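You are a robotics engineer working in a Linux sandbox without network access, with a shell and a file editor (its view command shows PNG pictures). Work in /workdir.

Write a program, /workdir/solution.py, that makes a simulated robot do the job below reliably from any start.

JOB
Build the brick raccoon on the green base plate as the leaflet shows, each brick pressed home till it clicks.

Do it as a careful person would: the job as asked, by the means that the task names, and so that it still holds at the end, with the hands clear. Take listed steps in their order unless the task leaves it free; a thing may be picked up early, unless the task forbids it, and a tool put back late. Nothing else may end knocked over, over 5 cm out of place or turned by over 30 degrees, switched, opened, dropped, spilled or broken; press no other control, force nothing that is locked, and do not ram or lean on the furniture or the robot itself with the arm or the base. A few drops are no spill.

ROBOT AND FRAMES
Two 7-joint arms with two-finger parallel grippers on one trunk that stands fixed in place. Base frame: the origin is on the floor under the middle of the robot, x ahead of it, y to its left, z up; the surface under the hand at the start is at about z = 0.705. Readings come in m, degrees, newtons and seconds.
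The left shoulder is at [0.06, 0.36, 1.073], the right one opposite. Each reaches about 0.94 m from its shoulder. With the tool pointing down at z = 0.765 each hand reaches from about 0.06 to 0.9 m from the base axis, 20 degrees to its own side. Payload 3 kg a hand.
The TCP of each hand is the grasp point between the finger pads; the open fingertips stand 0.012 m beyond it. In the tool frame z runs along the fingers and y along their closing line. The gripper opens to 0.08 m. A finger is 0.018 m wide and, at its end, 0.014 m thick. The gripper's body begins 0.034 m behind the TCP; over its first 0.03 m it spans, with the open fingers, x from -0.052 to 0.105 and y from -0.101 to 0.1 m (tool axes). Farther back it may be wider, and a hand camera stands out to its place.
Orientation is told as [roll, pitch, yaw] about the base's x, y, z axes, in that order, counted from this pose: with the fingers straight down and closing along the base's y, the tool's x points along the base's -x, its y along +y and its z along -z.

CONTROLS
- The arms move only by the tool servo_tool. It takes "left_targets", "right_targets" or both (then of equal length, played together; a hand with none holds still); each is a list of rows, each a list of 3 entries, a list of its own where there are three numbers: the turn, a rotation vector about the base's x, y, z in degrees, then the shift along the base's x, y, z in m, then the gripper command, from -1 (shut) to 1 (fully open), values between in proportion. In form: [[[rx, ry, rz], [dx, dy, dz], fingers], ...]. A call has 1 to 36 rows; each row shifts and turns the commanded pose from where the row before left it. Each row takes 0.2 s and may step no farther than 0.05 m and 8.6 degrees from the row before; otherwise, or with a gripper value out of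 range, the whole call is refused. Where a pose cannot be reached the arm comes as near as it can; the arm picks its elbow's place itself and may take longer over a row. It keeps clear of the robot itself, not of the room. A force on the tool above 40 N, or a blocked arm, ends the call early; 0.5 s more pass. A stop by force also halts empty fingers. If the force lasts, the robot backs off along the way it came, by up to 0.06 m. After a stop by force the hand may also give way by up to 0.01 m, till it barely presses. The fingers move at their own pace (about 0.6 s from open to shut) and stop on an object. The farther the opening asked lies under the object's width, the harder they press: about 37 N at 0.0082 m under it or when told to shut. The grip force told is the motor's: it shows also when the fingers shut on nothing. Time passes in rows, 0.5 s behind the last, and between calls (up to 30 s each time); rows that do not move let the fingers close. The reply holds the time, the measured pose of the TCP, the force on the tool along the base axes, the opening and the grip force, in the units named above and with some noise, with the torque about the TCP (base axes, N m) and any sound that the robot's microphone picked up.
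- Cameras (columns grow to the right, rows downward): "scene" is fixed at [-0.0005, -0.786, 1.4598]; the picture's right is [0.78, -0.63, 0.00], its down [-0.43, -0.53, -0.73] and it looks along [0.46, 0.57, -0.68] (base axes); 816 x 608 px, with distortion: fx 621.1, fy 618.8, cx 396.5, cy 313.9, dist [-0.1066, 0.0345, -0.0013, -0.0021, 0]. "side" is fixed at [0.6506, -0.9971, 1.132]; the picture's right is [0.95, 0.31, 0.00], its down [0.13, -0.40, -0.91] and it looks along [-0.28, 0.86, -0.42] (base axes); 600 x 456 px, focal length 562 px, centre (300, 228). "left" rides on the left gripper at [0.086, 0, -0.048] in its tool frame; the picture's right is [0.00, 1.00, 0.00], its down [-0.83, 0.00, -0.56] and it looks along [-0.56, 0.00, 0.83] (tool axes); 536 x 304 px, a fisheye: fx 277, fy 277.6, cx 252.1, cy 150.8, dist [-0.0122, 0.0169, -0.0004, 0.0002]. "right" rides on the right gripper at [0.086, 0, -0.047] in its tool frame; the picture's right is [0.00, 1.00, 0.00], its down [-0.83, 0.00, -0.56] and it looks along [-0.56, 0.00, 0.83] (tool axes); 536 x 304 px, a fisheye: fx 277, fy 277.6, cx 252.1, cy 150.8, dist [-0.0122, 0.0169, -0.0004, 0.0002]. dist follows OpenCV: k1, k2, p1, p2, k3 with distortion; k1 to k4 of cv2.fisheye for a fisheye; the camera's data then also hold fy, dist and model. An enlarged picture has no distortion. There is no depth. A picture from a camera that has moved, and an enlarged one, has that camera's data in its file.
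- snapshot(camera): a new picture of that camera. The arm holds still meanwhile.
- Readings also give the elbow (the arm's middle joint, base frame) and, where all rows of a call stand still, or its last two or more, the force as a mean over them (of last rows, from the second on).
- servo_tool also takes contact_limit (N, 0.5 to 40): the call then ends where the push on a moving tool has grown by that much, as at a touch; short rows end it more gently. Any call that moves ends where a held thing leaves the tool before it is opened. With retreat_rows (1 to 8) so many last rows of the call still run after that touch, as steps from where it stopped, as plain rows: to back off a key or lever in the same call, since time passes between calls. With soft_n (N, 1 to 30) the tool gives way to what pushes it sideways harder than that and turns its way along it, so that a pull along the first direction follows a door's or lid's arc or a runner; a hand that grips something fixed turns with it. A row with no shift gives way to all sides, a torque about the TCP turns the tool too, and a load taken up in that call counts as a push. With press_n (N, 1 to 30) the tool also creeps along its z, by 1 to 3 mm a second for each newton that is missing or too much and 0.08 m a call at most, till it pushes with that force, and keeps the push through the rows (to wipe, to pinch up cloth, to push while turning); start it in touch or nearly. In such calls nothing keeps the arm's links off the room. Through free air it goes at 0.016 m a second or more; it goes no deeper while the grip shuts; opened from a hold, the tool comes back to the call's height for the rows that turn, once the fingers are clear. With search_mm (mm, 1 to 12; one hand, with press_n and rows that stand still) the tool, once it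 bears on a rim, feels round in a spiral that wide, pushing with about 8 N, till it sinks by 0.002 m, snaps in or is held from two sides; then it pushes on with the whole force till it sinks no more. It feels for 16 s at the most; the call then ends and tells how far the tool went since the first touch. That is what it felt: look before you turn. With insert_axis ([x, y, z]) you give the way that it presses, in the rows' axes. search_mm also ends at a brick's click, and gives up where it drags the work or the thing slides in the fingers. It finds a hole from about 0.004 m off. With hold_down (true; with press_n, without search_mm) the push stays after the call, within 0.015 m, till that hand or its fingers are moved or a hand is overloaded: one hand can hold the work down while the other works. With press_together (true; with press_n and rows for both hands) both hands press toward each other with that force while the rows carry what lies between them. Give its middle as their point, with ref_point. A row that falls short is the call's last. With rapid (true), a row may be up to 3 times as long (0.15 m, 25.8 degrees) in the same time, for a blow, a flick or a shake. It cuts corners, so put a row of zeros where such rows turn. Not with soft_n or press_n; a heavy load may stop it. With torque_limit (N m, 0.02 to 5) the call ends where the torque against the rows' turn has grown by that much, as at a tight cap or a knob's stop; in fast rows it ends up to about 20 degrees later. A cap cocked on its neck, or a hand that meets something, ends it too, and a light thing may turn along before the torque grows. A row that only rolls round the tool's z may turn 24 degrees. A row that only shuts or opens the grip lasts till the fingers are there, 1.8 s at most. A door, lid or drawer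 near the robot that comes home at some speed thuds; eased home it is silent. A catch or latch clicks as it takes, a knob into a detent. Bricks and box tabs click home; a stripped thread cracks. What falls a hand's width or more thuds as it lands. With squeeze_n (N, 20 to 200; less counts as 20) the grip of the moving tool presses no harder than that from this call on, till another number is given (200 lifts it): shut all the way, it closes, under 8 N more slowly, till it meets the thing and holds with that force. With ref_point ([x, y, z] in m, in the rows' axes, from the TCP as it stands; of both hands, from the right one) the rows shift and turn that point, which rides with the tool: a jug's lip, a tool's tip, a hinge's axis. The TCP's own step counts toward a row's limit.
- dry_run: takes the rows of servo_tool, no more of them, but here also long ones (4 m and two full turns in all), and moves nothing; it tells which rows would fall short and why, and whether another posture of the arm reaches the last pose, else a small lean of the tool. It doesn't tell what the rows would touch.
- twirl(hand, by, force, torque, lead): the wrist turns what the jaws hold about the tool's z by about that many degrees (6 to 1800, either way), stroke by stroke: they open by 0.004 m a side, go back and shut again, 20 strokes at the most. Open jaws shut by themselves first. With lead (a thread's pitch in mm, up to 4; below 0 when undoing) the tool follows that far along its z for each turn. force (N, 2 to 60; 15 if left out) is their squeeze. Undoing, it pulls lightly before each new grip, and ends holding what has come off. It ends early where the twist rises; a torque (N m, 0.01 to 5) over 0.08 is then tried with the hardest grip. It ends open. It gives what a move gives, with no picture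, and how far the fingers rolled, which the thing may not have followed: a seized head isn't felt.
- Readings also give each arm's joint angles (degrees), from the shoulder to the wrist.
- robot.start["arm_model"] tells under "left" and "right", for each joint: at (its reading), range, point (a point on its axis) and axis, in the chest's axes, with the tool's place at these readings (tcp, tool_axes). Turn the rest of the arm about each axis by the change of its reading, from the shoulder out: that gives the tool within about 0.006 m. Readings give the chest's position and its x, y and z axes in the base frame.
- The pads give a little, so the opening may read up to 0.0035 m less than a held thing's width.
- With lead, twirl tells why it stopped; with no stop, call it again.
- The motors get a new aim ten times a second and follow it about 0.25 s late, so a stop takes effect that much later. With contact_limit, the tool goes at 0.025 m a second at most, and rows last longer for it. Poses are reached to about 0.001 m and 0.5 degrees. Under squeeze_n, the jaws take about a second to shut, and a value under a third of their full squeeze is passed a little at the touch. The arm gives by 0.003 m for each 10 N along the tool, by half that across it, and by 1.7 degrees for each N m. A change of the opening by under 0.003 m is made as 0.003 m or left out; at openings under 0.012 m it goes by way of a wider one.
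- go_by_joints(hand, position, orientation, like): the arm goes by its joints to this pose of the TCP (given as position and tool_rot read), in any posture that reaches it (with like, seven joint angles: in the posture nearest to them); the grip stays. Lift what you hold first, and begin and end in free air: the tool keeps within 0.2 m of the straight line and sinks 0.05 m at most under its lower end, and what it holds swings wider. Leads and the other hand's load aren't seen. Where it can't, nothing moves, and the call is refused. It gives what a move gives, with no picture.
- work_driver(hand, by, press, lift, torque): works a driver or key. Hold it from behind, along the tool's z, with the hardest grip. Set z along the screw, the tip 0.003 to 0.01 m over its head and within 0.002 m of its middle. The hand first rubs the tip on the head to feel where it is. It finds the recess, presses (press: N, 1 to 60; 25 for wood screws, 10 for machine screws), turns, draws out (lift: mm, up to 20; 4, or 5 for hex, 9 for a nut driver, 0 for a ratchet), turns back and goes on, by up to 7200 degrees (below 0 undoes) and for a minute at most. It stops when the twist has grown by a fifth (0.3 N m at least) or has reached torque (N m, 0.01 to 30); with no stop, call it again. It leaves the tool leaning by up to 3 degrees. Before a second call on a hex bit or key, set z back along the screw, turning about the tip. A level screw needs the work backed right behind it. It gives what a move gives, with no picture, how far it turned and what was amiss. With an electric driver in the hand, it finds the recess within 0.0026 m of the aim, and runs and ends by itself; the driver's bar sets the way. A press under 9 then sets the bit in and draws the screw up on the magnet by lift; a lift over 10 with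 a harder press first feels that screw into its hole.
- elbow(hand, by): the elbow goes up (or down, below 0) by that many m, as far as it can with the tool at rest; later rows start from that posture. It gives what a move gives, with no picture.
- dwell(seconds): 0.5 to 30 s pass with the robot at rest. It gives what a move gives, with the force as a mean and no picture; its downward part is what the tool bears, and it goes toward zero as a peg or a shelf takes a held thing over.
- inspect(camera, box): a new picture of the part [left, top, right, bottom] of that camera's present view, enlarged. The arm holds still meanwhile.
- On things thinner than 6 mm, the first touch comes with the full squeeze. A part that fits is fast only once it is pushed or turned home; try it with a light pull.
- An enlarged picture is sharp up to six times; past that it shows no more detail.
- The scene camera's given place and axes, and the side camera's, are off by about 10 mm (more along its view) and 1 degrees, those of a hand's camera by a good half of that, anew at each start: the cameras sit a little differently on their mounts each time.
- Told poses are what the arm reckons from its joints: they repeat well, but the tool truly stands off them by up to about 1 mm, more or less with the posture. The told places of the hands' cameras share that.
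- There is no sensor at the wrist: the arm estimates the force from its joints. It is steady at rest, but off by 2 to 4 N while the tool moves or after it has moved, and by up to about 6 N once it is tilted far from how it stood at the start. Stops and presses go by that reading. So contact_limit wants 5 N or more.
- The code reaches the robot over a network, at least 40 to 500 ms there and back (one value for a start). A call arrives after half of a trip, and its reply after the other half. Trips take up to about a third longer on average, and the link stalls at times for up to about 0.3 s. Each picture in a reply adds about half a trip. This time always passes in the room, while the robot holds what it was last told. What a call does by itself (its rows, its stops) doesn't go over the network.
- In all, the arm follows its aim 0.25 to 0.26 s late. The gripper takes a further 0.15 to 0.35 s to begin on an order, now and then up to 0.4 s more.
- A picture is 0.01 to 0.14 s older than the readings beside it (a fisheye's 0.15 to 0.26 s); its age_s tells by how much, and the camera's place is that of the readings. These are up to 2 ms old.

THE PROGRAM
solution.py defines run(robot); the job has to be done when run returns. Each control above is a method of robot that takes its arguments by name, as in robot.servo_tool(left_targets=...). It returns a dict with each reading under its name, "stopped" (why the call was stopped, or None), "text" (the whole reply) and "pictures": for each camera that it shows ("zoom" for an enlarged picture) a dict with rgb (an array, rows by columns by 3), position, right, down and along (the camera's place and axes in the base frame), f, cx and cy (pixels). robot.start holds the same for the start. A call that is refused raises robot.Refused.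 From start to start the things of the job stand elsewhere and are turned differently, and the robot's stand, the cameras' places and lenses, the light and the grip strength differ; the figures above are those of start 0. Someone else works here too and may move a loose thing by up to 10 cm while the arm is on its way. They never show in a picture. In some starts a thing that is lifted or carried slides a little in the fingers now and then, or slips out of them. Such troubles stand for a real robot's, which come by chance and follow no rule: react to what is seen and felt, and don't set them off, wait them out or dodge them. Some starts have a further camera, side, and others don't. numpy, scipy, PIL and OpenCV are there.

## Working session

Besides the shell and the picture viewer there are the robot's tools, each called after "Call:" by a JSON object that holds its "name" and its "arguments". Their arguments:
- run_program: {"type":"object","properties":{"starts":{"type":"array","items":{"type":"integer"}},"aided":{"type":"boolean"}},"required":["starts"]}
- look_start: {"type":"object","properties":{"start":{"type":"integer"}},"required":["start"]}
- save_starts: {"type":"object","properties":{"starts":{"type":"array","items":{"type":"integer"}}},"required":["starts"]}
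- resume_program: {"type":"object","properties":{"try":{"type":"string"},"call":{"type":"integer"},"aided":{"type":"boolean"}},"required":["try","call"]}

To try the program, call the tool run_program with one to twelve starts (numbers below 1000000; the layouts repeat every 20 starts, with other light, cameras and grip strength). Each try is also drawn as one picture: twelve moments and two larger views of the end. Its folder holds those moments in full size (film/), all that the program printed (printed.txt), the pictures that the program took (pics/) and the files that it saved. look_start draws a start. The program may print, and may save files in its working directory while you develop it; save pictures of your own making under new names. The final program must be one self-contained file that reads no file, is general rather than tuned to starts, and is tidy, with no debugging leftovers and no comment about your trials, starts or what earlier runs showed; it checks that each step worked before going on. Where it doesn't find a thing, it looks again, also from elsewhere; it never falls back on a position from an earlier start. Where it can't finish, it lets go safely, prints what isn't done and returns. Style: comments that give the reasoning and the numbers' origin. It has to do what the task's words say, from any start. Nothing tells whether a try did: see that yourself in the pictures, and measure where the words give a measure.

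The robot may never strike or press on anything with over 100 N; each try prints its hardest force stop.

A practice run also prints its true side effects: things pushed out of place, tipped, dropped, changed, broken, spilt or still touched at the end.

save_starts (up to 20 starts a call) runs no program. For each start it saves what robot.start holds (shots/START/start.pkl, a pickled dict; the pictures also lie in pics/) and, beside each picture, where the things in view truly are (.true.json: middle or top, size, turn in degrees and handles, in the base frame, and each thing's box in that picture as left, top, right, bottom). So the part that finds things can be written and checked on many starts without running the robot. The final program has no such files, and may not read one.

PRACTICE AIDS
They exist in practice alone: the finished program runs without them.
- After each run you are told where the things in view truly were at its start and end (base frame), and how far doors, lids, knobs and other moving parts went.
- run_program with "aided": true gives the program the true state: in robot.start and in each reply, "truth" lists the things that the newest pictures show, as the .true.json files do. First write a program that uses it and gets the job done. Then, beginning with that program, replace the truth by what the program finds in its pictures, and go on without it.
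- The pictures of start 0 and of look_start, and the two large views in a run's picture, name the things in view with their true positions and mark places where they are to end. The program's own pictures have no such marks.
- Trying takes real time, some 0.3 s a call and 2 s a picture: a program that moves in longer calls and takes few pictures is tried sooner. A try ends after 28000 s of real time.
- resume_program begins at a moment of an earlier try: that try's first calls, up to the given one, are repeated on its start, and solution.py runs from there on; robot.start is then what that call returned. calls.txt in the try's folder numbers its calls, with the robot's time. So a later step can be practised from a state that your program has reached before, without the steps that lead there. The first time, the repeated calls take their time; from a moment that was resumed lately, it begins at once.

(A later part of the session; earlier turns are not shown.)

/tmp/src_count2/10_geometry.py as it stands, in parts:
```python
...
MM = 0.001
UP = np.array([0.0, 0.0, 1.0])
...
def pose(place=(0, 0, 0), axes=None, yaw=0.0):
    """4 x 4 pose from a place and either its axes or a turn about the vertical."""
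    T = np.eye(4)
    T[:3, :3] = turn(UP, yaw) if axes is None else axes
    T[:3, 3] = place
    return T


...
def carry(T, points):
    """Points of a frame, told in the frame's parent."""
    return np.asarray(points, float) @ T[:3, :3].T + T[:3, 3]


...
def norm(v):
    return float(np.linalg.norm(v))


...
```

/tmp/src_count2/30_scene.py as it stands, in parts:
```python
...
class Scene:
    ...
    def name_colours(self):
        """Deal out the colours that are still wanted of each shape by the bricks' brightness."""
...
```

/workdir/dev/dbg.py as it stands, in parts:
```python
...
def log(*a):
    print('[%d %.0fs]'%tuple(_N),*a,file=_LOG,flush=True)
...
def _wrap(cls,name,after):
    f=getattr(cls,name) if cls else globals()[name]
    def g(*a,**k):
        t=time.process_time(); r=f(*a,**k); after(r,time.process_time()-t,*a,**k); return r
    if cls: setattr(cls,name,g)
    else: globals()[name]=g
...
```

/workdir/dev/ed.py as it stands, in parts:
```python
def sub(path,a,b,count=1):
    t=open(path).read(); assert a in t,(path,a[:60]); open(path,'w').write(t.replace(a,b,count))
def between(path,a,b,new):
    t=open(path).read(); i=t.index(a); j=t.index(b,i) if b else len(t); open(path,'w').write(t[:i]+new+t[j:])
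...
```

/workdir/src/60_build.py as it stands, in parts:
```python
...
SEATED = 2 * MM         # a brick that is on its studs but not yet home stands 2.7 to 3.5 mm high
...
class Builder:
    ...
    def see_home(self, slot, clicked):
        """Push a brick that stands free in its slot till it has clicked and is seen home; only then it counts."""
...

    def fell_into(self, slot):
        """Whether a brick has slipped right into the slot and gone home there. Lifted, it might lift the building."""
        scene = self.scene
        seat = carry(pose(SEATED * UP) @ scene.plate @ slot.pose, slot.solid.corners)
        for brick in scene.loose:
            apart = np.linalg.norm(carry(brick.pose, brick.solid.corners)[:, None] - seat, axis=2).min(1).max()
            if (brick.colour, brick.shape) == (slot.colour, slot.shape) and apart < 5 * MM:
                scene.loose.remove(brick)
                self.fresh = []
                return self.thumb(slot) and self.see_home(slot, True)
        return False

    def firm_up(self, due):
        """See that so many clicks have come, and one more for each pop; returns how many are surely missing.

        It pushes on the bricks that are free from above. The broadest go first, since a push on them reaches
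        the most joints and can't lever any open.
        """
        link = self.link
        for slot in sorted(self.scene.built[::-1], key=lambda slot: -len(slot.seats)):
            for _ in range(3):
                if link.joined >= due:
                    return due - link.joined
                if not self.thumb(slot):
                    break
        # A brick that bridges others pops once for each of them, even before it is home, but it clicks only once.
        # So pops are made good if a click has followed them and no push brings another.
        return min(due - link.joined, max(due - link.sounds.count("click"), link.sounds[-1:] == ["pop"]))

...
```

```bash
cd /workdir && cat src/40_arm.py; cat dev/ed.py dev/res.py dev/e_two.py dev/e_rock.py dev/dbg.py
```

```text
# ---- The arms

FINGERS_DOWN = np.diag([-1.0, 1.0, -1.0])
WIDEST = 0.08
SHUT = 0.0


def tool_pose(place, yaw=0.0, pitch=0.0, roll=0.0):
    """A pose of the TCP; the angles count from fingers down, as in the readings."""
    return pose(place, Rotation.from_euler("xyz", [roll, pitch, yaw], degrees=True).as_matrix() @ FINGERS_DOWN)


def heading_of(tool):
    """Yaw of a tool pose, taken from its closing line, which stays level when the hand pitches."""
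    return float(np.degrees(np.arctan2(-tool[0, 1], tool[1, 1])))


def leans(tool):
    """Whether the hand is more than 25 degrees from upright, as it only is for fallen bricks."""
    return tool[2, 2] > -0.9


class Link:
    """Makes the robot's calls and notes the sounds that their replies tell of."""

    def __init__(self, robot):
        self.robot, self.start, self.sounds = robot, robot.start, []

    def call(self, name, **arguments):
        reply = getattr(self.robot, name)(**arguments)
        for heard in re.findall(r"heard:.*", reply["text"]):
            self.sounds += re.findall(r"click|pop", heard)
        return reply

    @property
    def joined(self):
        """How many more bricks are home at the least: each clicks as it gets there, and a joint pops as it opens."""
        return self.sounds.count("click") - self.sounds.count("pop")


class Arm:
    """One arm with its gripper and camera. The rows of servo_tool build on the commanded pose, kept in `aim`."""

    def __init__(self, link, side):
        self.link, self.side, self.reply = link, side, link.start
        self.sign = 1 if side == "left" else -1
        self.lens = link.start["pictures"][side]
        self.mount = inverse(self.tool) @ camera_pose(self.lens)
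        self.correction = np.eye(4)
        self.opening = WIDEST
        self.aim = self.tool
        joints = link.start["arm_model"][side]
        points = np.array(joints["point"])
        self.shoulder = np.array(link.start["chest position"]) + points[0]
        self.stretch = norm(points[3] - points[1]) + norm(points[4] - points[3])
        to_wrist = points[4] - joints["tcp"]
        self.wrist_behind = -float(to_wrist @ joints["tool_axes"][2])
        self.wrist_aside = float(np.sqrt(to_wrist @ to_wrist - self.wrist_behind ** 2))

    @property
    def tool(self):
        roll, pitch, yaw = self.reply[self.side + "_tool_rot"]
        return tool_pose(self.reply[self.side + "_position"], yaw, pitch, roll)

    @property
    def width(self):
        return self.reply[self.side + "_grip_width"]

    @property
    def force(self):
        return np.array(self.reply[self.side + "_ft_force"])

    def slack(self, tool):
        """By how much the wrist stays within the stretched arm's length at this pose."""
        apart = tool[:3, 3] - self.wrist_behind * tool[:3, 2] - self.shoulder
        along = apart @ tool[:3, 2]
        return self.stretch - np.hypot(along, norm(apart - along * tool[:3, 2]) - self.wrist_aside)

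    def bearing(self, place):
        return float(np.degrees(np.arctan2(*(place - self.shoulder)[1::-1])))

    def twist(self, tool):
        """The last joint's angle at this pose, counted from the middle of its range (-209 to 119 degrees)."""
        return wrap(heading_of(tool) - self.bearing(tool[:3, 3]) + 45 * self.sign)

    def reaches(self, tool):
        """The last joint has 164 degrees each way, of which 20 are left for the elbow's swing and 24 for a lean."""
        return self.slack(tool) > 12 * MM and abs(self.twist(tool)) < 144 - 24 * leans(tool)

    def spine(self, tool):
        """Points through the wrist and the forearm, which are about 0.06 m thick round them."""
        behind = tool[:3, 3] - np.outer([0.15, 0.25, self.wrist_behind], tool[:3, 2])
        toward = self.shoulder - behind[-1]
        wrist = behind[-1] + self.wrist_aside * unit(toward - (toward @ tool[:3, 2]) * tool[:3, 2])
        return np.vstack([behind, wrist, wrist + 0.1 * unit(self.shoulder + 0.3 * UP - wrist)])

    def drawn_in(self, tool):
        """The pose, moved toward the shoulder as far as it takes to be reached at ease."""
        inward = unit((self.shoulder - tool[:3, 3]) * [1, 1, 0])
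        for _ in range(60):
            if self.slack(tool) > 25 * MM:
                break
            tool = pose(inward * 0.01) @ tool
        return tool

    def between(self, start, end, pace):
        """Poses along a straight way, turning the way round that keeps the last joint within its range."""
        yaw = heading_of(start)
        sweep = self.twist(end) - self.twist(start) + wrap(self.bearing(end[:3, 3]) - self.bearing(start[:3, 3]))
        lean = turn_vector(turn(UP, -yaw - sweep) @ end[:3, :3] @ start[:3, :3].T @ turn(UP, yaw))
        shift = end[:3, 3] - start[:3, 3]
        # A degree swings the wrist by 4 mm, so a slow pace holds for turns too.
        count = int(np.ceil(max(1, norm(shift) / pace, (abs(sweep) + norm(lean)) / min(8.0, pace / (4 * MM)))))
        return [pose(start[:3, 3] + share * shift,
                     turn(UP, yaw + share * sweep) @ turn(lean, share) @ turn(UP, -yaw) @ start[:3, :3])
                for share in np.arange(1, count + 1) / count]

    def follow(self, poses, pushing=False, **options):
        """Play the poses as rows; False if the arm was stopped or fell short."""
        for first in range(0, len(poses), 36):
            rows = []
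            for T in poses[first:first + 36]:
                rows.append([turn_vector(T[:3, :3] @ self.aim[:3, :3].T).round(5).tolist(),
                             (T[:3, 3] - self.aim[:3, 3]).round(7).tolist(), 2 * self.opening / WIDEST - 1])
                self.aim = T
            self.reply = self.link.call("servo_tool", **{self.side + "_targets": rows}, **options)
            miss = 0.0 if pushing else norm((self.tool - self.aim)[:3, 3])
            if self.reply["stopped"] or "commanded pose is now" in self.reply["text"] or miss > 6 * MM:
                self.aim = self.tool        # the next rows build on where the arm has got to
                return False
            # The joints move in ticks that scatter the TCP by about 0.3 mm round its command. Making up for
            # each miss in full would double that, so small misses go into a running mean.
            if not pushing:
                self.aim = blend(self.aim, self.tool, 1.0 if miss > 1.5 * MM else 0.35)
        return True

    def go(self, *targets, opening=None, pace=0.04, rest=1, **options):
        """Straight ways through the targets, at `pace` m a row, with `rest` still rows to settle."""
        self.opening = self.opening if opening is None else opening
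        poses = [self.aim]
        for target in targets:
            poses += self.between(poses[-1], target, pace)
        return self.follow(poses[1:] + poses[-1:] * rest, **options)

    def home_in(self, target, tolerance, tries):
        """Go to a pose close by, anew while the TCP stands farther beside it than the tolerance."""
        for _ in range(tries):
            if norm((self.tool - target)[:2, 3]) < tolerance and norm((self.tool - target)[:3, 3]) < 1.0 * MM:
                break
            self.go(target)

    def raise_elbow(self):
        """Left alone, the elbow drifts sideways from move to move, till a joint of the shoulder is at its end."""
        sideways = unit(np.cross(UP, self.tool[:3, 3] - self.wrist_behind * self.tool[:3, 2] - self.shoulder))
        if abs((self.reply[self.side + "_elbow"] - self.shoulder) @ sideways) > 0.06:
            self.reply = self.link.call("elbow", hand=self.side, by=0.2)

    @property
    def wound_up(self):
        """Whether the first and third joint have swung half round against each other, near to their ends."""
        return abs(self.reply[self.side + "_joint angles"][2]) > 90

    def unwind(self):
        """Take the plain posture of the resting place, with the upper arm and the forearm untwisted."""
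        self.reply = self.link.call("go_by_joints", hand=self.side, like=[-21, -27, 0, 149, 0, 58, -21],
                                    position=self.reply[self.side + "_position"],
                                    orientation=self.reply[self.side + "_tool_rot"])
        self.aim = self.tool

    def fingers(self):
        """The fingers as they stand now, as solids that hide things from the camera."""
        half = self.width / 2
        spans = [(-0.01, 0.0095, half - 0.5 * MM, half + 0.016), (-0.04, -0.008, half + 0.004, half + 0.028)]
        return [(block((-0.011, min(sign * a, sign * b), low), (0.011, max(sign * a, sign * b), high)), self.tool)
                for low, high, a, b in spans for sign in (1, -1)]

    def look(self, point, radius):
        """An enlarged picture with the point in its middle and `radius` round it."""
        sight = carry(inverse(self.tool @ self.mount @ self.correction), point)
        depth = max(sight[2], 0.02)
        reply = self.link.call("inspect", camera=self.side, box=zoom_box(self.lens, sight[:2] / depth, radius / depth))
        return View(reply["pictures"]["zoom"], self.correction)


def zoom_box(lens, middle, half):
    """The fisheye box whose enlargement is the square round `middle` (both as tangents of the view angle).

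    The enlargement is the smallest undistorted square about the box, so a flat box sets it by its width.
    """
    rows, columns = lens["rgb"].shape[:2]
    matrix = np.array([[lens["f"], 0, lens["cx"]], [0, lens["fy"], lens["cy"]], [0, 0, 1]])

    def misses(box):
        grid = np.array([[(x, box[2] + y) for x in np.linspace(box[0], box[1], 5) for y in (-8, 8)]])
        flat = cv2.fisheye.undistortPoints(grid, matrix, np.asarray(lens["dist"], float))[0]
        low, high = flat.min(0), flat.max(0)
        return [low[0] - middle[0] + half, high[0] - middle[0] - half, (low[1] + high[1]) / 2 - middle[1]]

    left, right, row = least_squares(misses, [columns * 0.4, columns * 0.6, rows / 2], diff_step=1e-3,
                                     bounds=([0, 40, 8], [columns - 40, columns, rows - 8])).x
    return [int(min(left, right - 30)), int(row - 8), int(np.ceil(right)), int(row + 8)]
def sub(path,a,b,count=1):
    t=open(path).read(); assert a in t,(path,a[:60]); open(path,'w').write(t.replace(a,b,count))
def between(path,a,b,new):
    t=open(path).read(); i=t.index(a); j=t.index(b,i) if b else len(t); open(path,'w').write(t[:i]+new+t[j:])
A='/workdir/src/40_arm.py'; P='/workdir/src/50_plan.py'; B='/workdir/src/60_build.py'; S='/workdir/src/30_scene.py'; D='/workdir/dev/dbg.py'
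# usage: res.py RUN CALL [experiment.py]  -> solution.py that resumes from the saved state
import sys,base64,glob,zlib
run,call=sys.argv[1:3]
src=''.join(open(f).read() for f in sorted(glob.glob('/workdir/src/*.py')))+open('/workdir/dev/dbg.py').read()
blob=base64.b64encode(zlib.compress(open('/workdir/runs/%s/state_%s.pkl'%(run,call),'rb').read())).decode()
src+='''
import base64,zlib
_STATE=pickle.loads(zlib.decompress(base64.b64decode("%s")))
_N[0]=%s
def experiment(b): b.build()
'''%(blob,call)
if len(sys.argv)>3: src+=open(sys.argv[3]).read()
src+='''
def run(robot):
    try: experiment(_restore(Spy(robot),_STATE))
    except Exception:
        log(traceback.format_exc()); print(traceback.format_exc()[-600:])
'''
open('/workdir/solution.py','w').write(src)
def experiment(b):
    for slot in RACCOON[len(b.scene.built):][:2]: b.fill(slot)
    b.park(b.active)
def experiment(b):
    for a in b.arms: a.reply=b.link.start; a.aim=a.tool
    arm=b.active=b.arms[0]; arm.opening=SHUT
    T=arm.tool
    arm.aim=pose(T[:3,3]+np.array([-2.85,2.04,-13.19])*MM,turn(np.array([-0.27,0.28,-0.32]),1)@T[:3,:3])
    b.link.sounds['pop']=1
    piv=np.array([0,0,19.5*MM])
    a0=arm.aim
    base=a0@spun(np.eye(4),-1.5,(1,0,0),piv)
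    for k,ang in enumerate((0,-0.5,-1,-0.5,0,0.5,1,0.5,0,-0.5,-1,-1.5,-0.5,0.5,1,1.5,0)):
        log('ANG',ang); arm.go(base@spun(np.eye(4),ang,(1,0,0),piv),pushing=True,pace=3*MM)
    for ang in (0.5,1,0,-0.5,-1,0):
        log('ANGY',ang); arm.go(base@spun(np.eye(4),ang,(0,1,0),piv),pushing=True,pace=3*MM)
    arm.go(arm.tool,pushing=True,pace=3*MM)
    arm.go(arm.aim,opening=0.038)


# ---- development only
import pickle,time,traceback
np.set_printoptions(precision=4,suppress=True,linewidth=200)
_LOG=open('log.txt','w'); _N=[0,0.0]; _REC=[]
def log(*a):
    print('[%d %.0fs]'%tuple(_N),*a,file=_LOG,flush=True)
def _p(T): return '(%.4f %.4f %.4f y%.1f)'%(*T[:3,3],yaw_of(T))
def _extra(r): return ' | '.join(l for l in r['text'].split('\n') if not l.startswith(('left_','right_','chest','time','left joints','right joints','picture','truth')) and l.strip())[:420]
class Spy:
    def __init__(s,robot): s.r=robot; s.start=robot.start; s.Refused=robot.Refused
    def __getattr__(s,name):
        def call(**k):
            r=getattr(s.r,name)(**k); _N[0]+=1; _N[1]=r.get('time',_N[1])
            if name=='servo_tool':
                side='left' if 'left_targets' in k else 'right'; o={a:b for a,b in k.items() if 'targets' not in a}; e=_extra(r)
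                if e and e!='heard: click' and not e.startswith('stops so far') or '|' in e: log('  servo',side,len(k[side+'_targets']),o,'pos',r[side+'_position'],'F',r[side+'_ft_force'],'w',r[side+'_grip_width'],e)
            elif name!='inspect' or 'heard' in r['text']: log('  ',name,k,[int(a) for a in r.get(k.get('hand','')+'_joint angles',[])],r.get(k.get('hand','')+'_position'),_extra(r))
            return r
        return call
def _wrap(cls,name,after):
    f=getattr(cls,name) if cls else globals()[name]
    def g(*a,**k):
        t=time.process_time(); r=f(*a,**k); after(r,time.process_time()-t,*a,**k); return r
    if cls: setattr(cls,name,g)
    else: globals()[name]=g
def _rel(T): return '%s mm rot %s'%((T[:3,3]*1000).round(2),turn_vector(T[:3,:3]).round(2))
_wrap(Builder,'calibrate',lambda r,t,s,arm: log('cal',arm.side,_rel(arm.correction),_p(s.scene.plate)))
_wrap(Builder,'survey',lambda r,t,s: log('survey',len(s.scene.loose),'missing',s.scene.missing(),'trays',[_p(T) for T in s.scene.trays],'plate',_p(s.scene.plate),'cpu %.0f'%t))
_wrap(Planner,'next_move',lambda m,t,s,slot: log('PLAN',slot,'->',m and (m.arm.side,m.brick.colour,m.brick.shape,_p(m.brick.pose),'grip',(m.grip.pose[:3,3]*1000).round(1).tolist(),'open %.0f'%(m.opening*1000),'cost %.1f'%m.cost,'slot' if m.slot else 'SHIFT '+_p(m.goal)),'cpu %.1f'%t))
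_wrap(Scene,'notice',lambda r,t,s,*a: log('  notice',[(b.colour,b.shape,round(b.quality,2),round(b.shades[0],2)) for b in r[0]],'patches',len(r[1]),'missing',s.missing(),'cpu %.1f'%t))
_wrap(Scene,'track',lambda f,t,s,*a,**k: log('  track',k,f and ('q %.2f'%f.quality,_p(f.pose),'tilt',turn_vector(f.pose[:3,:3]@turn(UP,-yaw_of(f.pose)))[:2].round(2).tolist(),'last %.2f'%f.of(f.part==len(s.built))),'cpu %.1f'%t))
_wrap(None,'held_pose',lambda f,t,view,arm,shape,exp,bl: log('  held q %.2f'%f.quality,_rel(inverse(arm.tool)@f.pose@inverse(exp)@arm.tool),'cpu %.1f'%t))
_wrap(Builder,'pick',lambda r,t,s,m: log('  pick',r,'w',m.arm.width))
_TR=[]
def _pr(r,t,s,arm,tool,*a,**k):
    log('  PRESS',r.clicked,'taken' if r.taken else 'BLOCKED',s.held and s.held.shape,'at (%.1f %.1f)'%tuple(carry(inverse(tool),r.touch)[:2]*1000),' '.join('%.1f|%.0f'%((T-tool)[2,3]*1000,F[2]) for T,F in _TR),'drift (%.1f %.1f)'%tuple((inverse(tool)@arm.tool)[:2,3]*1000))
_wrap(Builder,'press',_pr)
_wrap(Builder,'thumb',lambda r,t,s,slot: log('  THUMB',slot,r))
_wrap(Builder,'finish',lambda r,t,s,*a: log('  finish',r,'joined',s.link.joined,'built',len(s.scene.built),'' if r and s.link.joined==1 else 'DOUBT'))
_wrap(Builder,'firm_up',lambda r,t,s,due: (r or s.link.sounds!=['click']*due) and log('FIRM done',due,s.link.sounds,'->',r))
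_wrap(Builder,'put_aside',lambda r,t,s,*a: log('REGRIP put aside'))
_wrap(Builder,'take_aim',lambda r,t,s,*a,**k: s.hanging and log('  HANGING'))
_wrap(Builder,'lost',lambda r,t,s,*a: log('LOST handled'))
_wrap(Builder,'search',lambda r,t,s,*a: log('SEARCH done, missing',s.scene.missing()))
_wrap(Builder,'find_building',lambda r,t,s,*a: log('FOUND building',_p(s.scene.plate)))
_wrap(Scene,'find_fallen',lambda r,t,s,sights,point: log('STUDY',point.round(3),[(b.colour,b.shape,round(b.quality,2),b.middle.round(4).tolist(),'down',(-b.pose[2,:3]).round(2).tolist(),'STRAY' if b.stray else 'stands') for b in r],'missing',s.missing(),'cpu %.0f'%t))
def _pit(m,T): return 'p%.0f r%.0f tw%.0f'%(np.degrees(np.arcsin(T[2,0])),np.degrees(np.arcsin(T[2,1])),m.arm.twist(T))
_wrap(Planner,'rescue',lambda m,t,s,b: log('  RESCUE',m and (m.arm.side,'w%.0f/%.0f'%(m.grip.width*1000,m.opening*1000),_pit(m,b.pose@m.grip.pose),_pit(m,m.goal@m.grip.pose),'down',(-m.goal[2,:3]).round(2).tolist(),m.goal[:3,3].round(3).tolist(),'cost %.1f'%m.cost),'cpu %.0f'%t))
_run=run
def run(robot):
    try: _run(Spy(robot))
    except Exception:
        log(traceback.format_exc()); print(traceback.format_exc()[-600:])
def _dump(b):
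    sc=b.scene
    def br(x): return x and dict(x.__dict__,solid=None)
    arms=[{k:(dict(v,rgb=np.zeros(v['rgb'].shape[:2]+(0,))) if k=='lens' else v) for k,v in a.__dict__.items() if k not in('link','reply')} for a in b.arms]
    extra={k:v for k,v in b.__dict__.items() if k not in ('robot','arms','active','scene','planner','held','fresh') and isinstance(v,(int,float,bool,np.ndarray,str))}
    pickle.dump(dict(arms=arms,replies=[{k:v for k,v in a.reply.items() if k!='pictures'} for a in b.arms],active=b.active and b.active.side,held=br(b.held),extra=extra,
        scene=dict(plate=sc.plate,table=sc.table,trays=sc.trays,clutter=sc.clutter),loose=[br(x) for x in sc.loose],built=[RACCOON.index(s) for s in sc.built]),open('state_%d.pkl'%_N[0],'wb'))
def _restore(robot,d):
    b=object.__new__(Builder); b.link=Link(robot) if robot else None; b.arms=[]
    def br(x):
        if not x: return None
        o=object.__new__(Brick); o.__dict__.update(x); o.solid=SHAPES[o.shape]; return o
    for a,r in zip(d['arms'],d['replies']):
        o=object.__new__(Arm); o.__dict__.update(a); o.link=b.link; o.reply=r; b.arms.append(o)
    b.active={a.side:a for a in b.arms}.get(d['active']); b.held=br(d['held']); b.fresh=[]; b.__dict__.update(d['extra'])
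    sc=b.scene=Scene(d['scene']['plate']); sc.__dict__.update(d['scene']); sc.loose=[br(x) for x in d['loose']]
    sc.count_built(len(d['built'])); b.move=None; b.hanging=False; b.slipped=getattr(b,'slipped',False)
    b.planner=Planner(sc,b.arms); return b
def _before(cls,name,pre):
    f=getattr(cls,name)
    def g(*a,**k): pre(*a,**k); return f(*a,**k)
    setattr(cls,name,g)
_before(Builder,'fill',lambda s,slot: (_dump(s),log('== FILL',slot)))
_VLOG=open('verbose.txt','w')
_before(Builder,'press',lambda *a,**k: _TR.clear())
def _fl(r,t,s,poses,**k):
    _TR.append((s.tool,s.force))
    print('[%d %.0fs]'%tuple(_N),s.side,len(poses),k,'tool',(s.tool[:3,3]*1000).round(2),'aim-tool',((s.aim-s.tool)[:3,3]*1000).round(2),turn_vector(s.aim[:3,:3]@s.tool[:3,:3].T).round(2),'F',s.force,'M',s.reply[s.side+'_wrist_torque'],'w',s.width,r,'J',s.link.joined,file=_VLOG,flush=True)
_wrap(Arm,'follow',_fl)
```

```bash
cd /workdir && cat src/30_scene.py
```

```text
# ---- What is known about the table

CLUTTER_HEIGHT = 0.27   # taken for all other things on the table: the top of the leaflet, the tallest of them


def box_of(solid, T):
    """The upright box round a solid: x, y, heading (radians), half length, half width and the height of its top."""
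    points = carry(T, solid.hull)
    middle, length, width, heading = box_round(points)
    return (*middle, np.radians(heading), length / 2, width / 2, points[:, 2].max())


def level_gaps(points, boxes):
    """How far each point is outside each box, seen from above."""
    dx, dy = (points[:, None, k] - boxes[:, k] for k in (0, 1))
    c, s = np.cos(boxes[:, 2]), np.sin(boxes[:, 2])
    return np.maximum(np.abs(dx * c + dy * s) - boxes[:, 3], np.abs(dy * c - dx * s) - boxes[:, 4])


def clearance(points, boxes):
    """The least room between the points and the boxes, beside or above them."""
    if not len(boxes):
        return np.inf
    return float(np.maximum(level_gaps(points, boxes), points[:, None, 2] - boxes[:, 5]).min())


class Scene:
    """All that is known about the table: the plate with what is built on it, the loose bricks and the obstacles."""

    def __init__(self, plate):
        self.plate, self.table = plate, plate[2, 3]
        self.trays, self.loose, self.built = [], [], []
        self.clutter = np.zeros((0, 6))
        self.model = MODELS["plate"]

    def parts(self, slots=None):
        """The plate and the bricks on it as solids with their poses in the base frame."""
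        slots = self.built if slots is None else slots
        return [(SHAPES["plate"], self.plate)] + [(slot.solid, self.plate @ slot.pose) for slot in slots]

    def count_built(self, count):
        """Take the leaflet's first so many bricks as built."""
        self.built = RACCOON[:count]
        self.model = Model([(SHAPES["plate"], np.eye(4))] + [(slot.solid, slot.pose) for slot in self.built])
        self.name_colours()

    def floor_at(self, point):
        in_tray = any((np.abs(carry(inverse(T), point)[:2]) < TRAY_HALF).all() for T in self.trays)
        return self.table + TRAY_FLOOR * in_tray

    def rims(self):
        """The trays' rims as boxes, with 1 mm more each side for how well they are known."""
        boxes = []
        for T, axis, sign in itertools.product(self.trays, (0, 1), (1, -1)):
            middle = T[:2, 3] + sign * TRAY_HALF[axis] * T[:2, axis]
            boxes.append((*middle, np.radians(yaw_of(T) + 90 * axis), RIM_WIDTH / 2 + MM,
                          TRAY_HALF[1 - axis] + RIM_WIDTH / 2, self.table + RIM_HEIGHT))
        return boxes

    def floors(self):
        """The table's top and the trays' floors as boxes."""
        trays = [(*T[:2, 3], np.radians(yaw_of(T)), *TRAY_HALF, self.table + TRAY_FLOOR) for T in self.trays]
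        return np.array(trays + [(0, 0, 0, 2, 2, self.table)])

    def boxes(self, loose=None, slots=None):
        """Boxes round the rims, the building and the loose bricks: all as they are, or only those given."""
        bricks = [brick.part for brick in (self.loose if loose is None else loose)]
        return np.array(self.rims() + [box_of(*part) for part in self.parts(slots) + bricks])

    def set_clutter(self, cells):
        boxes = [(x, y, 0, CELL / 2, CELL / 2, self.table + CLUTTER_HEIGHT) for x, y, _ in cells]
        self.clutter = np.array(boxes).reshape(-1, 6)

    def work_area(self, points, margin=0.0):
        """Which points lie in the strip of the table that the trays and the plate take up, grown by the margin."""
        rows = [T[0, 3] + sign * TRAY_HALF[0] for T in self.trays for sign in (1, -1)]
        rows += [self.plate[0, 3] + reach for reach in ((-0.05, 0.05) if self.trays else (-0.2, 0.1))]
        return (points[..., 0] > min(rows) - margin) & (points[..., 0] < max(rows) + margin)

    def notice(self, colours, fingers, wanted):
        """Bring the loose bricks up to date from a view. Returns those seen in it and the unexplained patches."""
        view = colours.view
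        for brick in list(self.loose):
            inside = silhouette(view, brick.solid, brick.pose, -3 * MM, upper=True)
            if view.shows(view.project(brick.middle), 10) and inside.any() and colours.wood[inside].mean() > 0.5:
                self.loose.remove(brick)
        blockers = self.parts() + fingers + [brick.part for brick in self.loose if brick.stray]
        found, patches = find_bricks(colours, self.floor_at, wanted, blockers, self.loose)
        seen = []
        for brick in found:
            known = [other for other in self.loose if brick.overlaps(other)]
            if known and brick.grain > 0.7 * known[0].grain and brick.quality < known[0].quality - 0.08:
                # A poorer sight than the one before tells only about the colour.
                if known[0].shape == brick.shape:
                    known[0].shades += brick.shades
                continue
            if known and known[0].shape == brick.shape:
                brick.shades += known[0].shades
            self.loose = [other for other in self.loose if other not in known] + [brick]
            seen.append(brick)
        self.name_colours()
        return seen, patches

    def find_fallen(self, sights, point):
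        """Add the missing bricks that views from all round a point show, whichever way up; returns them."""
        found = []
        for _ in self.missing():
            sure = [brick for brick in self.loose if brick.quality > 0.66 or brick in found]
            known = self.parts() + [brick.part for brick in sure if norm(brick.middle - point) < 0.25]
            bricks = [AllRound(sights, point, known, colour).find(shape, self.table)
                      for colour, shape in self.missing()]
            brick = max(filter(None, bricks), key=lambda brick: brick.quality, default=None)
            if brick is None:
                break
            floor, feet = self.floor_at(brick.middle), brick.solid.corners[brick.solid.corners[:, 2] < MM]
            brick.stray = np.abs(carry(brick.pose, feet)[:, 2] - floor).max() > 2 * MM
            if not brick.stray:
                brick.pose = pose(np.append(brick.pose[:2, 3], floor), yaw=yaw_of(brick.pose))
            self.loose = [other for other in self.loose if not other.overlaps(brick)] + [brick]
            self.name_colours()
            found.append(brick)
        return found

    def hiding_places(self):
        """Places on the plate and on the building, where a fallen brick doesn't stand out from above."""
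        beside = list(itertools.product((-0.045, 0.045), (-0.04, 0.04), [0]))
        places = carry(self.plate, [(x, 0, 0) for x in (-0.05, 0.0, 0.05)] + beside)
        boxes = np.array([box_of(*part) for part in self.parts()])
        places[:, 2] = np.where(level_gaps(places, boxes) < 5 * MM, boxes[:, 5], self.table).max(1) + 0.012
        return list(places)

    def name_colours(self):
        """Deal out the colours that are still wanted of each shape by the bricks' brightness."""
        for shape in QUARTERS:
            bricks = [brick for brick in self.loose if brick.shape == shape]
            wanted = [slot.colour for slot in RACCOON if slot.shape == shape and slot not in self.built]
            for brick in bricks:
                brick.colour = None
            if bricks and wanted:
                costs = np.array([[brick.unlikeness(colour) ** 2 for colour in wanted] for brick in bricks])
                for row, column in zip(*linear_sum_assignment(costs)):
                    bricks[row].colour = wanted[column] if costs[row, column] < 0.27 ** 2 else None

    def missing(self):
        """Colour and shape of each brick that is still to be built and hasn't been found."""
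        wanted = collections.Counter((slot.colour, slot.shape) for slot in RACCOON[len(self.built):])
        return list((wanted - collections.Counter((brick.colour, brick.shape) for brick in self.loose)).elements())

    def borders_agree(self, colours, plate, blockers):
        """Whether the plate ends where this pose puts its sides; the studs alone fit a whole pitch off too.

        Just inside there must be no wood (green may be lost in a lamp's glare), and just outside no green.
        """
        view, half = colours.view, SHAPES["plate"].high
        solids = [(slot.solid, plate @ slot.pose) for slot in self.built] + blockers
        strips = (-4 * MM, colours.wood), (13 * MM, colours.green)
        for axis, sign, (outward, wrong) in itertools.product((0, 1), (1, -1), strips):
            points = np.full((15, 3), PLATE_HEIGHT)
            points[:, axis] = sign * (half[axis] + outward)
            points[:, 1 - axis] = np.linspace(-0.85, 0.85, 15) * half[1 - axis]
            points = carry(plate, points)
            points = points[view.shows(view.project(points), 4)]
            for solid, T in solids:
                points = points[~solid.hides(carry(inverse(T), points), carry(inverse(T), view.eye), 3 * MM)]
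            if len(points) >= 4 and colours.at(wrong, points).mean() > 0.6:
                return False
        return True

    def best_fit(self, colours, blockers, starts, shifts, count):
        """The best fit of the building from so many of the starts, each with its best shift; None if none is good."""
        blockers = blockers + [brick.part for brick in self.loose if norm(brick.middle - self.plate[:3, 3]) < 0.15]
        maps = EdgeMaps(colours.view, carry(self.plate, self.model.middle))
        freedom, best = [4 * MM, 4 * MM, MM, 0.3, 0.3, 3], None
        for _, start in maps.best(self.model, starts, shifts, count, blockers):
            fit = fit_model(self.model, start, [colours.view], freedom, reach=2 * MM, blockers=blockers)
            if fit.quality > (best.quality if best else 0.5) and self.borders_agree(colours, fit.pose, blockers):
                best = fit
        return best

    def track(self, colours, blockers, wide=False):
        """Find the building in a view, near its last place or (wide) anywhere. Returns the fit, or None."""
        starts, shifts = [spun(self.plate, a) for a in (0, -2, 2, -4, 4)], lattice(9 * MM, 9 * MM)
        if wide:
            rows, columns = np.nonzero(colours.green)
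            green = colours.view.on_level(np.stack([columns, rows], 1), self.table + PLATE_HEIGHT)
            green = green[(np.linalg.norm(green - self.plate[:3, 3], axis=1) < 0.2) & self.work_area(green, 0.08)]
            if len(green) < 200:
                return None
            middle = pose(np.append(np.median(green[:, :2], 0), self.table), self.plate[:3, :3])
            starts, shifts = [spun(middle, a) for a in range(-90, 90, 3)], lattice(0.04, 0.04, step=2 * MM)
        fit = self.best_fit(colours, blockers, starts, shifts, 2 + 3 * wide)
        if fit:
            self.plate = pose(np.append(fit.pose[:2, 3], self.table), yaw=yaw_of(fit.pose))
        return fit

    def rivalled(self, fit, colours, blockers):
        """Whether the building fits better whole pitches off; from close by, the plate's ends hardly show."""
        starts = [fit.pose @ pose(shift) for shift in lattice(6 * PITCH, PITCH, step=PITCH) if shift.any()]
        rival = self.best_fit(colours, blockers, starts, lattice(1.5 * MM, 1.5 * MM), 2)
        return rival is not None and rival.quality > fit.quality + 0.01

    def find_again(self, colours, blockers):
        """Find the building in a view from above, in which it may have been moved."""
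        return self.track(colours, blockers) or self.track(colours, blockers, wide=True)
```

```bash
cd /workdir && cat > /tmp/e1.py <<'EOF'
import sys; sys.path.insert(0,'/workdir/dev')
from ed import *
between(B,'    def fell_into(self, slot):','    def firm_up(self, due):','''    def fell_into(self, slot):
        """Whether a brick has slipped right into the slot and is pushed home there.

        Its studs may have taken it, and then it can't be picked up without lifting the building.
        """
        scene = self.scene
        seat = carry(pose(SEATED * UP) @ scene.plate @ slot.pose, slot.solid.corners)
        for brick in scene.loose:
            apart = np.linalg.norm(carry(brick.pose, brick.solid.corners)[:, None] - seat, axis=2).min(1).max()
            if (brick.colour, brick.shape) == (slot.colour, slot.shape) and apart < 5 * MM:
                scene.loose.remove(brick)
                self.fresh = []
                if self.see_home(slot, self.link.joined > 0):
                    return True
                scene.loose.append(brick)
                scene.name_colours()
                break
        return False

''')
sub(D,"_wrap(Builder,'lost',","_wrap(Builder,'fell_into',lambda r,t,s,*a: log('FELL_INTO',r))\n_wrap(Builder,'lost',")
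EOF
python /tmp/e1.py; ls runs/064_start351/ | head -30; grep -n "" runs/064_start351/log.txt | sed -n 20,60p | cut -c1-220; python dev/res.py 064_start351 36 dev/e_two.py
```

```text
calls.txt
film
film.png
log.txt
pics
printed.txt
solution.py
state_36.pkl
verbose.txt
20:[48 126s]   track {} None cpu 0.7
21:[48 126s]   track {'wide': True} None cpu 2.4
22:[50 132s]   track {} None cpu 0.8
23:[50 132s]   track {'wide': True} None cpu 2.1
24:[53 142s]   track {} None cpu 0.8
25:[53 142s]   track {'wide': True} None cpu 2.1
26:[53 142s]   notice [('black', '2x3', 0.85, 0.32), ('grey', '2x2', 0.79, 0.81), ('grey', '2x6', 0.78, 0.7), ('black', '2x3', 0.57, 0.27)] patches 3 missing [] cpu 5.3
27:[61 168s]    elbow {'hand': 'right', 'by': 0.2} [9, 55, 25, 64, -20, 74, -170] [0.722, -0.0548, 0.8752] right hand out of reach, approached as far as the arm can: row 1
28:[62 168s] STUDY [ 0.635 -0.095  0.714] [('black', '2x3', 0.78, [0.6341, -0.0962, 0.7342], 'down', [-0.08, 0.08, -0.99], 'STRAY')] missing [] cpu 2
29:[62 168s] SEARCH done, missing []
30:[62 168s] LOST handled
31:[62 168s] REGRIP put aside
```

```bash
cd /workdir && sed -n 262,297p src/60_build.py; for s in 356 357 359; do echo == $s; grep -n "stopped\|force\b" runs/064_start$s/log.txt | cut -c1-330 | head; done
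```

```text
        """Find the plate again after it was moved."""
        plate = self.scene.plate[:3, 3]
        for shift in ((-0.03, 0, 0), (-0.08, 0.08, 0), (0.03, -0.08, 0)):
            colours = self.overlook(arm, plate + shift, 0.2)
            fit = self.scene.find_again(colours, self.in_the_way(arm))
            if fit:
                return fit
        raise Stuck("the plate was not found again")

    def in_the_way(self, arm):
        return arm.fingers() + ([(self.held.solid, arm.tool @ self.held.pose)] if self.held else [])

    # Handling

    def holding(self, move):
        """The pads give, so the opening reads up to 3.5 mm under the brick's width; they may also miss its studs."""
        least = 0.6 * HEIGHT if move.grip.askew else move.grip.width - 4 * MM - STUD_HEIGHT * move.brick.stray
        return least < move.arm.width < move.grip.width + 1.5 * MM

    def pick(self, move):
        arm, brick = move.arm, move.brick
        tool = brick.pose @ move.grip.pose
        # The fingers come down along the faces that they will hold, from 10 mm over the brick.
        upward = UP - tool[2, 1] * tool[:3, 1]
        tips = carry(tool, hand_points(move.opening))[:, 2].min()
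        height = carry(brick.pose, brick.solid.hull)[:, 2].max() + 0.01 - tips
        above = pose(height * upward / upward[2]) @ tool
        self.fresh = []
        there = self.travel(arm, above, move.opening) and arm.go(tool, contact_limit=9)
        if there:
            arm.go(arm.aim, opening=SHUT)
        if not (there and self.holding(move)):
            touched = arm.width > 5 * MM
            arm.go(arm.aim, opening=move.opening)
            self.rise(arm, 0.04)
            if touched:
== 356
51:[115 228s]   servo left 2 {} pos [0.7627, 0.1737, 0.7304] F [0.5, 0.5, 1.0] w 0.0307 heard: click | stops so far: 1, the hardest at 40 N | stopped in row 2 (left hand): the force on the tool passed its limit at 40 N (the readings are from after the stop); the commanded pose is now the measured one
== 357
21:[56 135s]   servo right 2 {} pos [0.5769, 0.0197, 0.7304] F [0.2, 0.8, 0.9] w 0.0308 heard: click | stops so far: 1, the hardest at 40 N | stopped in row 2 (right hand): the force on the tool passed its limit at 40 N (the readings are from after the stop); the commanded pose is now the measured one
== 359
74:[145 283s]   servo left 6 {} pos [0.7526, 0.0709, 0.7486] F [-0.4, -0.4, 3.3] w 0.0308 heard: click | stops so far: 1, the hardest at 40 N | stopped in row 3 (left hand): the force on the tool passed its limit at 40 N (the readings are from after the stop); the commanded pose is now the measured one
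```

Call:
{"name": "resume_program", "arguments": {"try": "064_start351", "call": 36}}

```text
start 351: the program ran to its end; ended at 236 s after 76 calls; force stops 0; side effects: none; picture: runs/065_start351/film.png
truly, at the start (base frame, m): green base plate middle [0.709, 0.011, 0.71], turned -148.0 degrees; black two-by-three brick middle [0.69, -0.253, 0.722], turned -91.0 degrees; black two-by-three brick middle [0.549, -0.193, 0.722], turned -85.0 degrees; grey two-by-two brick middle [0.629, 0.271, 0.722], turned 87.0 degrees; grey two-by-six brick middle [0.502, -0.022, 0.717], turned -80.0 degrees; black two-by-two brick middle [0.697, 0.334, 0.722], turned -91.0 degrees; grey two-by-two brick middle [0.545, 0.457, 0.717], turned -4.0 degrees; white two-by-two brick middle [0.686, -0.412, 0.722], turned -138.0 degrees; grey two-by-two brick middle [0.56, -0.411, 0.722], turned 140.0 degrees; grey two-by-two brick middle [0.583, -0.048, 0.717], turned 7.0 degrees; grey two-by-two sloped brick middle [0.681, 0.466, 0.717], turned -156.0 degrees; white two-by-two brick middle [0.482, 0.358, 0.717], turned -40.0 degrees; grey two-by-two sloped brick middle [0.484, -0.356, 0.717], turned -161.0 degrees; black two-by-two sloped brick middle [0.623, -0.309, 0.722], turned 94.0 degrees; white two-by-six brick middle [0.691, 0.241, 0.722], turned -89.0 degrees; black two-by-two brick middle [0.565, -0.474, 0.717], turned 14.0 degrees
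truly, at the end (base frame, m): green base plate middle [0.713, 0.012, 0.71], turned -148.0 degrees; black two-by-three brick middle [0.677, -0.02, 0.723], turned -58.0 degrees; black two-by-three brick middle [0.731, 0.013, 0.723], turned -58.0 degrees; grey two-by-two brick middle [0.629, 0.271, 0.722], turned 87.0 degrees; grey two-by-six brick middle [0.502, -0.022, 0.717], turned -80.0 degrees; black two-by-two brick middle [0.697, 0.334, 0.722], turned -91.0 degrees; grey two-by-two brick middle [0.545, 0.457, 0.717], turned -4.0 degrees; white two-by-two brick middle [0.686, -0.412, 0.722], turned -139.0 degrees; grey two-by-two brick middle [0.56, -0.411, 0.722], turned 140.0 degrees; grey two-by-two brick middle [0.583, -0.048, 0.717], turned 7.0 degrees; grey two-by-two sloped brick middle [0.681, 0.466, 0.717], turned -156.0 degrees; white two-by-two brick middle [0.482, 0.358, 0.717], turned -40.0 degrees; grey two-by-two sloped brick middle [0.484, -0.356, 0.717], turned -161.0 degrees; black two-by-two sloped brick middle [0.623, -0.309, 0.722], turned 94.0 degrees; white two-by-six brick middle [0.691, 0.241, 0.722], turned -89.0 degrees; black two-by-two brick middle [0.565, -0.474, 0.717], turned 14.0 degrees
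```

```bash
cd /workdir && for s in 356 357 359; do echo == $s; n=$(grep -n "stopped in row" runs/064_start$s/log.txt | head -1 | cut -d: -f1); sed -n "$((n-6)),$((n+5))p" runs/064_start$s/log.txt | cut -c1-260; done; grep -n "^\[11[0-6] " runs/064_start356/verbose.txt | cut -c1-260
```

```text
== 356
[98 203s] PLAN step 2: grey 2x2 at stud +4 -> ('left', 'grey', '2x2', '(0.5704 0.1980 0.7047 y51.1)', 'grip', [0.0, 0.0, 19.5], 'open 41', 'cost 0.0', 'slot') cpu 0.1
[101 212s]   pick True w 0.0307
[103 215s]   held q 0.87 [ 0.72  0.25 -0.84] mm rot [ 0.01  0.   -0.03] cpu 0.2
[103 215s]   track {} ('q 0.86', '(0.7249 0.1228 0.7052 y53.2)', 'tilt', [0.02, 0.04], 'last 0.04') cpu 0.3
[105 218s]   held q 0.86 [-0.14  0.18  0.42] mm rot [ 0.01  0.   -0.02] cpu 0.2
[105 218s]   track {} ('q 0.78', '(0.7247 0.1225 0.7050 y53.1)', 'tilt', [-0.02, 0.03], 'last 0.00') cpu 0.2
[115 228s]   servo left 2 {} pos [0.7627, 0.1737, 0.7304] F [0.5, 0.5, 1.0] w 0.0307 heard: click | stops so far: 1, the hardest at 40 N | stopped in row 2 (left hand): the force on the tool passed its limit at 40 N (the readings are from after the stop); the 
[116 230s]   PRESS True taken 2x2 at (0.4 1.0) 4.4|5 4.4|10 4.4|13 4.3|16 4.2|19 0.1|1 0.1|1 drift (0.2 -0.0)
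[119 232s]   track {} ('q 0.83', '(0.7241 0.1223 0.7060 y52.8)', 'tilt', [0.06, 0.04], 'last 0.78') cpu 0.3
[119 232s]   finish True joined 1 built 3 
[119 232s] == FILL step 3: grey 2x6 at stud -1
[119 232s] PLAN step 3: grey 2x6 at stud -1 -> ('left', 'grey', '2x6', '(0.5669 0.0987 0.7050 y140.2)', 'grip', [0.0, 0.0, 19.5], 'open 41', 'cost 0.0', 'slot') cpu 0.0
== 357
[40 110s] PLAN step 2: black 2x3 at stud -3 -> ('right', 'black', '2x3', '(0.5893 -0.2524 0.7094 y89.0)', 'grip', [0.0, 0.0, 19.5], 'open 41', 'cost 0.1', 'slot') cpu 0.0
[43 117s]   pick True w 0.0308
[45 120s]   held q 0.85 [ 0.34  0.07 -0.57] mm rot [-0.   -0.    0.01] cpu 0.2
[45 120s]   track {} ('q 0.87', '(0.6016 -0.0219 0.7049 y-68.1)', 'tilt', [-0.07, -0.04], 'last 0.87') cpu 0.2
[47 123s]   held q 0.81 [ 0.82  0.11 -0.77] mm rot [-0.   -0.    0.02] cpu 0.2
[47 123s]   track {} ('q 0.84', '(0.6015 -0.0218 0.7054 y-68.0)', 'tilt', [-0.0, -0.05], 'last 0.84') cpu 0.1
[56 135s]   servo right 2 {} pos [0.5769, 0.0197, 0.7304] F [0.2, 0.8, 0.9] w 0.0308 heard: click | stops so far: 1, the hardest at 40 N | stopped in row 2 (right hand): the force on the tool passed its limit at 40 N (the readings are from after the stop); the
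[57 136s]   PRESS True taken 2x3 at (0.1 -0.3) 3.1|7 3.1|10 2.9|14 0.8|14 0.1|1 0.1|0 drift (-0.1 -0.1)
[60 138s]   track {} ('q 0.84', '(0.6017 -0.0227 0.7051 y-68.4)', 'tilt', [-0.04, -0.01], 'last 0.77') cpu 0.2
[60 138s]   finish True joined 1 built 1 
[60 138s] == FILL step 2: black 2x3 at stud +1
[60 138s] PLAN step 2: black 2x3 at stud +1 -> ('right', 'black', '2x3', '(0.3992 -0.4876 0.7044 y94.4)', 'grip', [0.0, 0.0, 19.5], 'open 41', 'cost 0.0', 'slot') cpu 0.0
== 359
[128 256s] PLAN step 3: black 2x2 at stud +4 -> ('left', 'black', '2x2', '(0.5272 0.4995 0.7042 y31.9)', 'grip', [0.0, 0.0, 19.5], 'open 41', 'cost 0.0', 'slot') cpu 0.0
[131 264s]   pick True w 0.0308
[133 269s]   held q 0.88 [-1.3  -0.08 -1.12] mm rot [ 0.   -0.   -0.01] cpu 0.2
[133 269s]   track {} ('q 0.89', '(0.6969 0.0440 0.7054 y24.9)', 'tilt', [-0.18, 0.08], 'last 0.86') cpu 0.2
[135 272s]   held q 0.88 [ 0.42 -0.12  0.13] mm rot [ 0.01 -0.   -0.01] cpu 0.2
[135 272s]   track {} ('q 0.90', '(0.6960 0.0438 0.7056 y25.0)', 'tilt', [-0.2, 0.12], 'last 0.91') cpu 0.2
[145 283s]   servo left 6 {} pos [0.7526, 0.0709, 0.7486] F [-0.4, -0.4, 3.3] w 0.0308 heard: click | stops so far: 1, the hardest at 40 N | stopped in row 3 (left hand): the force on the tool passed its limit at 40 N (the readings are from after the stop); th
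[146 284s]   PRESS True taken 2x2 at (0.1 -0.6) 3.5|6 3.5|9 3.5|12 3.4|16 3.3|22 3.3|23 3.3|26 3.1|25 -1.0|3 -1.0|2 drift (0.2 0.2)
[149 287s]   track {} ('q 0.87', '(0.6944 0.0451 0.7051 y25.5)', 'tilt', [-0.17, 0.09], 'last 0.86') cpu 0.2
[149 287s]   finish True joined 1 built 5 
[149 287s] == FILL step 4: white 2x2 at stud -1
[149 287s] PLAN step 4: white 2x2 at stud -1 -> ('left', 'white', '2x2', '(0.6264 0.2086 0.7097 y-1.1)', 'grip', [0.0, 0.0, 19.5], 'open 41', 'cost 0.0', 'slot') cpu 0.1
77:[110 224s] left 3 {'pushing': True} tool [763.5 173.1 734.7] aim-tool [-1.37  0.37 -4.42] [0.27 0.03 0.29] F [0.3 0.4 4.7] M [-0.05, -0.05, 0.07] w 0.0307 True J 0
78:[111 224s] left 2 {'pushing': True} tool [763.7 173.  734.7] aim-tool [-2.05  0.6  -6.62] [0.11 0.15 0.29] F [-1.6  0.6 10. ] M [0.13, -0.09, 0.09] w 0.0307 True J 0
79:[112 226s] left 2 {'pushing': True} tool [763.6 173.  734.7] aim-tool [-2.65  0.78 -8.82] [-0.05  0.27  0.29] F [-1.1  1.3 12.6] M [0.18, -0.1, 0.08] w 0.0307 True J 0
80:[113 226s] left 2 {'pushing': True} tool [763.6 173.  734.6] aim-tool [ -3.35   0.97 -10.92] [-0.13  0.33  0.39] F [-1.3  0.5 15.9] M [0.2, -0.1, 0.08] w 0.0307 True J 0
81:[114 228s] left 2 {'pushing': True} tool [763.6 172.9 734.5] aim-tool [ -4.02   1.25 -13.02] [-0.01  0.49  0.29] F [-3.   0.6 19.2] M [0.13, -0.06, 0.08] w 0.0307 True J 0
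82:[115 228s] left 2 {'pushing': True} tool [762.7 173.7 730.4] aim-tool [0. 0. 0.] [0. 0. 0.] F [0.5 0.5 1. ] M [0.03, -0.09, 0.02] w 0.0307 False J 1
83:[116 230s] left 2 {'pushing': True} tool [762.6 173.6 730.4] aim-tool [0.1 0.1 0. ] [-0.  0. -0.] F [0.7 0.5 0.7] M [0.05, -0.13, 0.02] w 0.0307 True J 1
```

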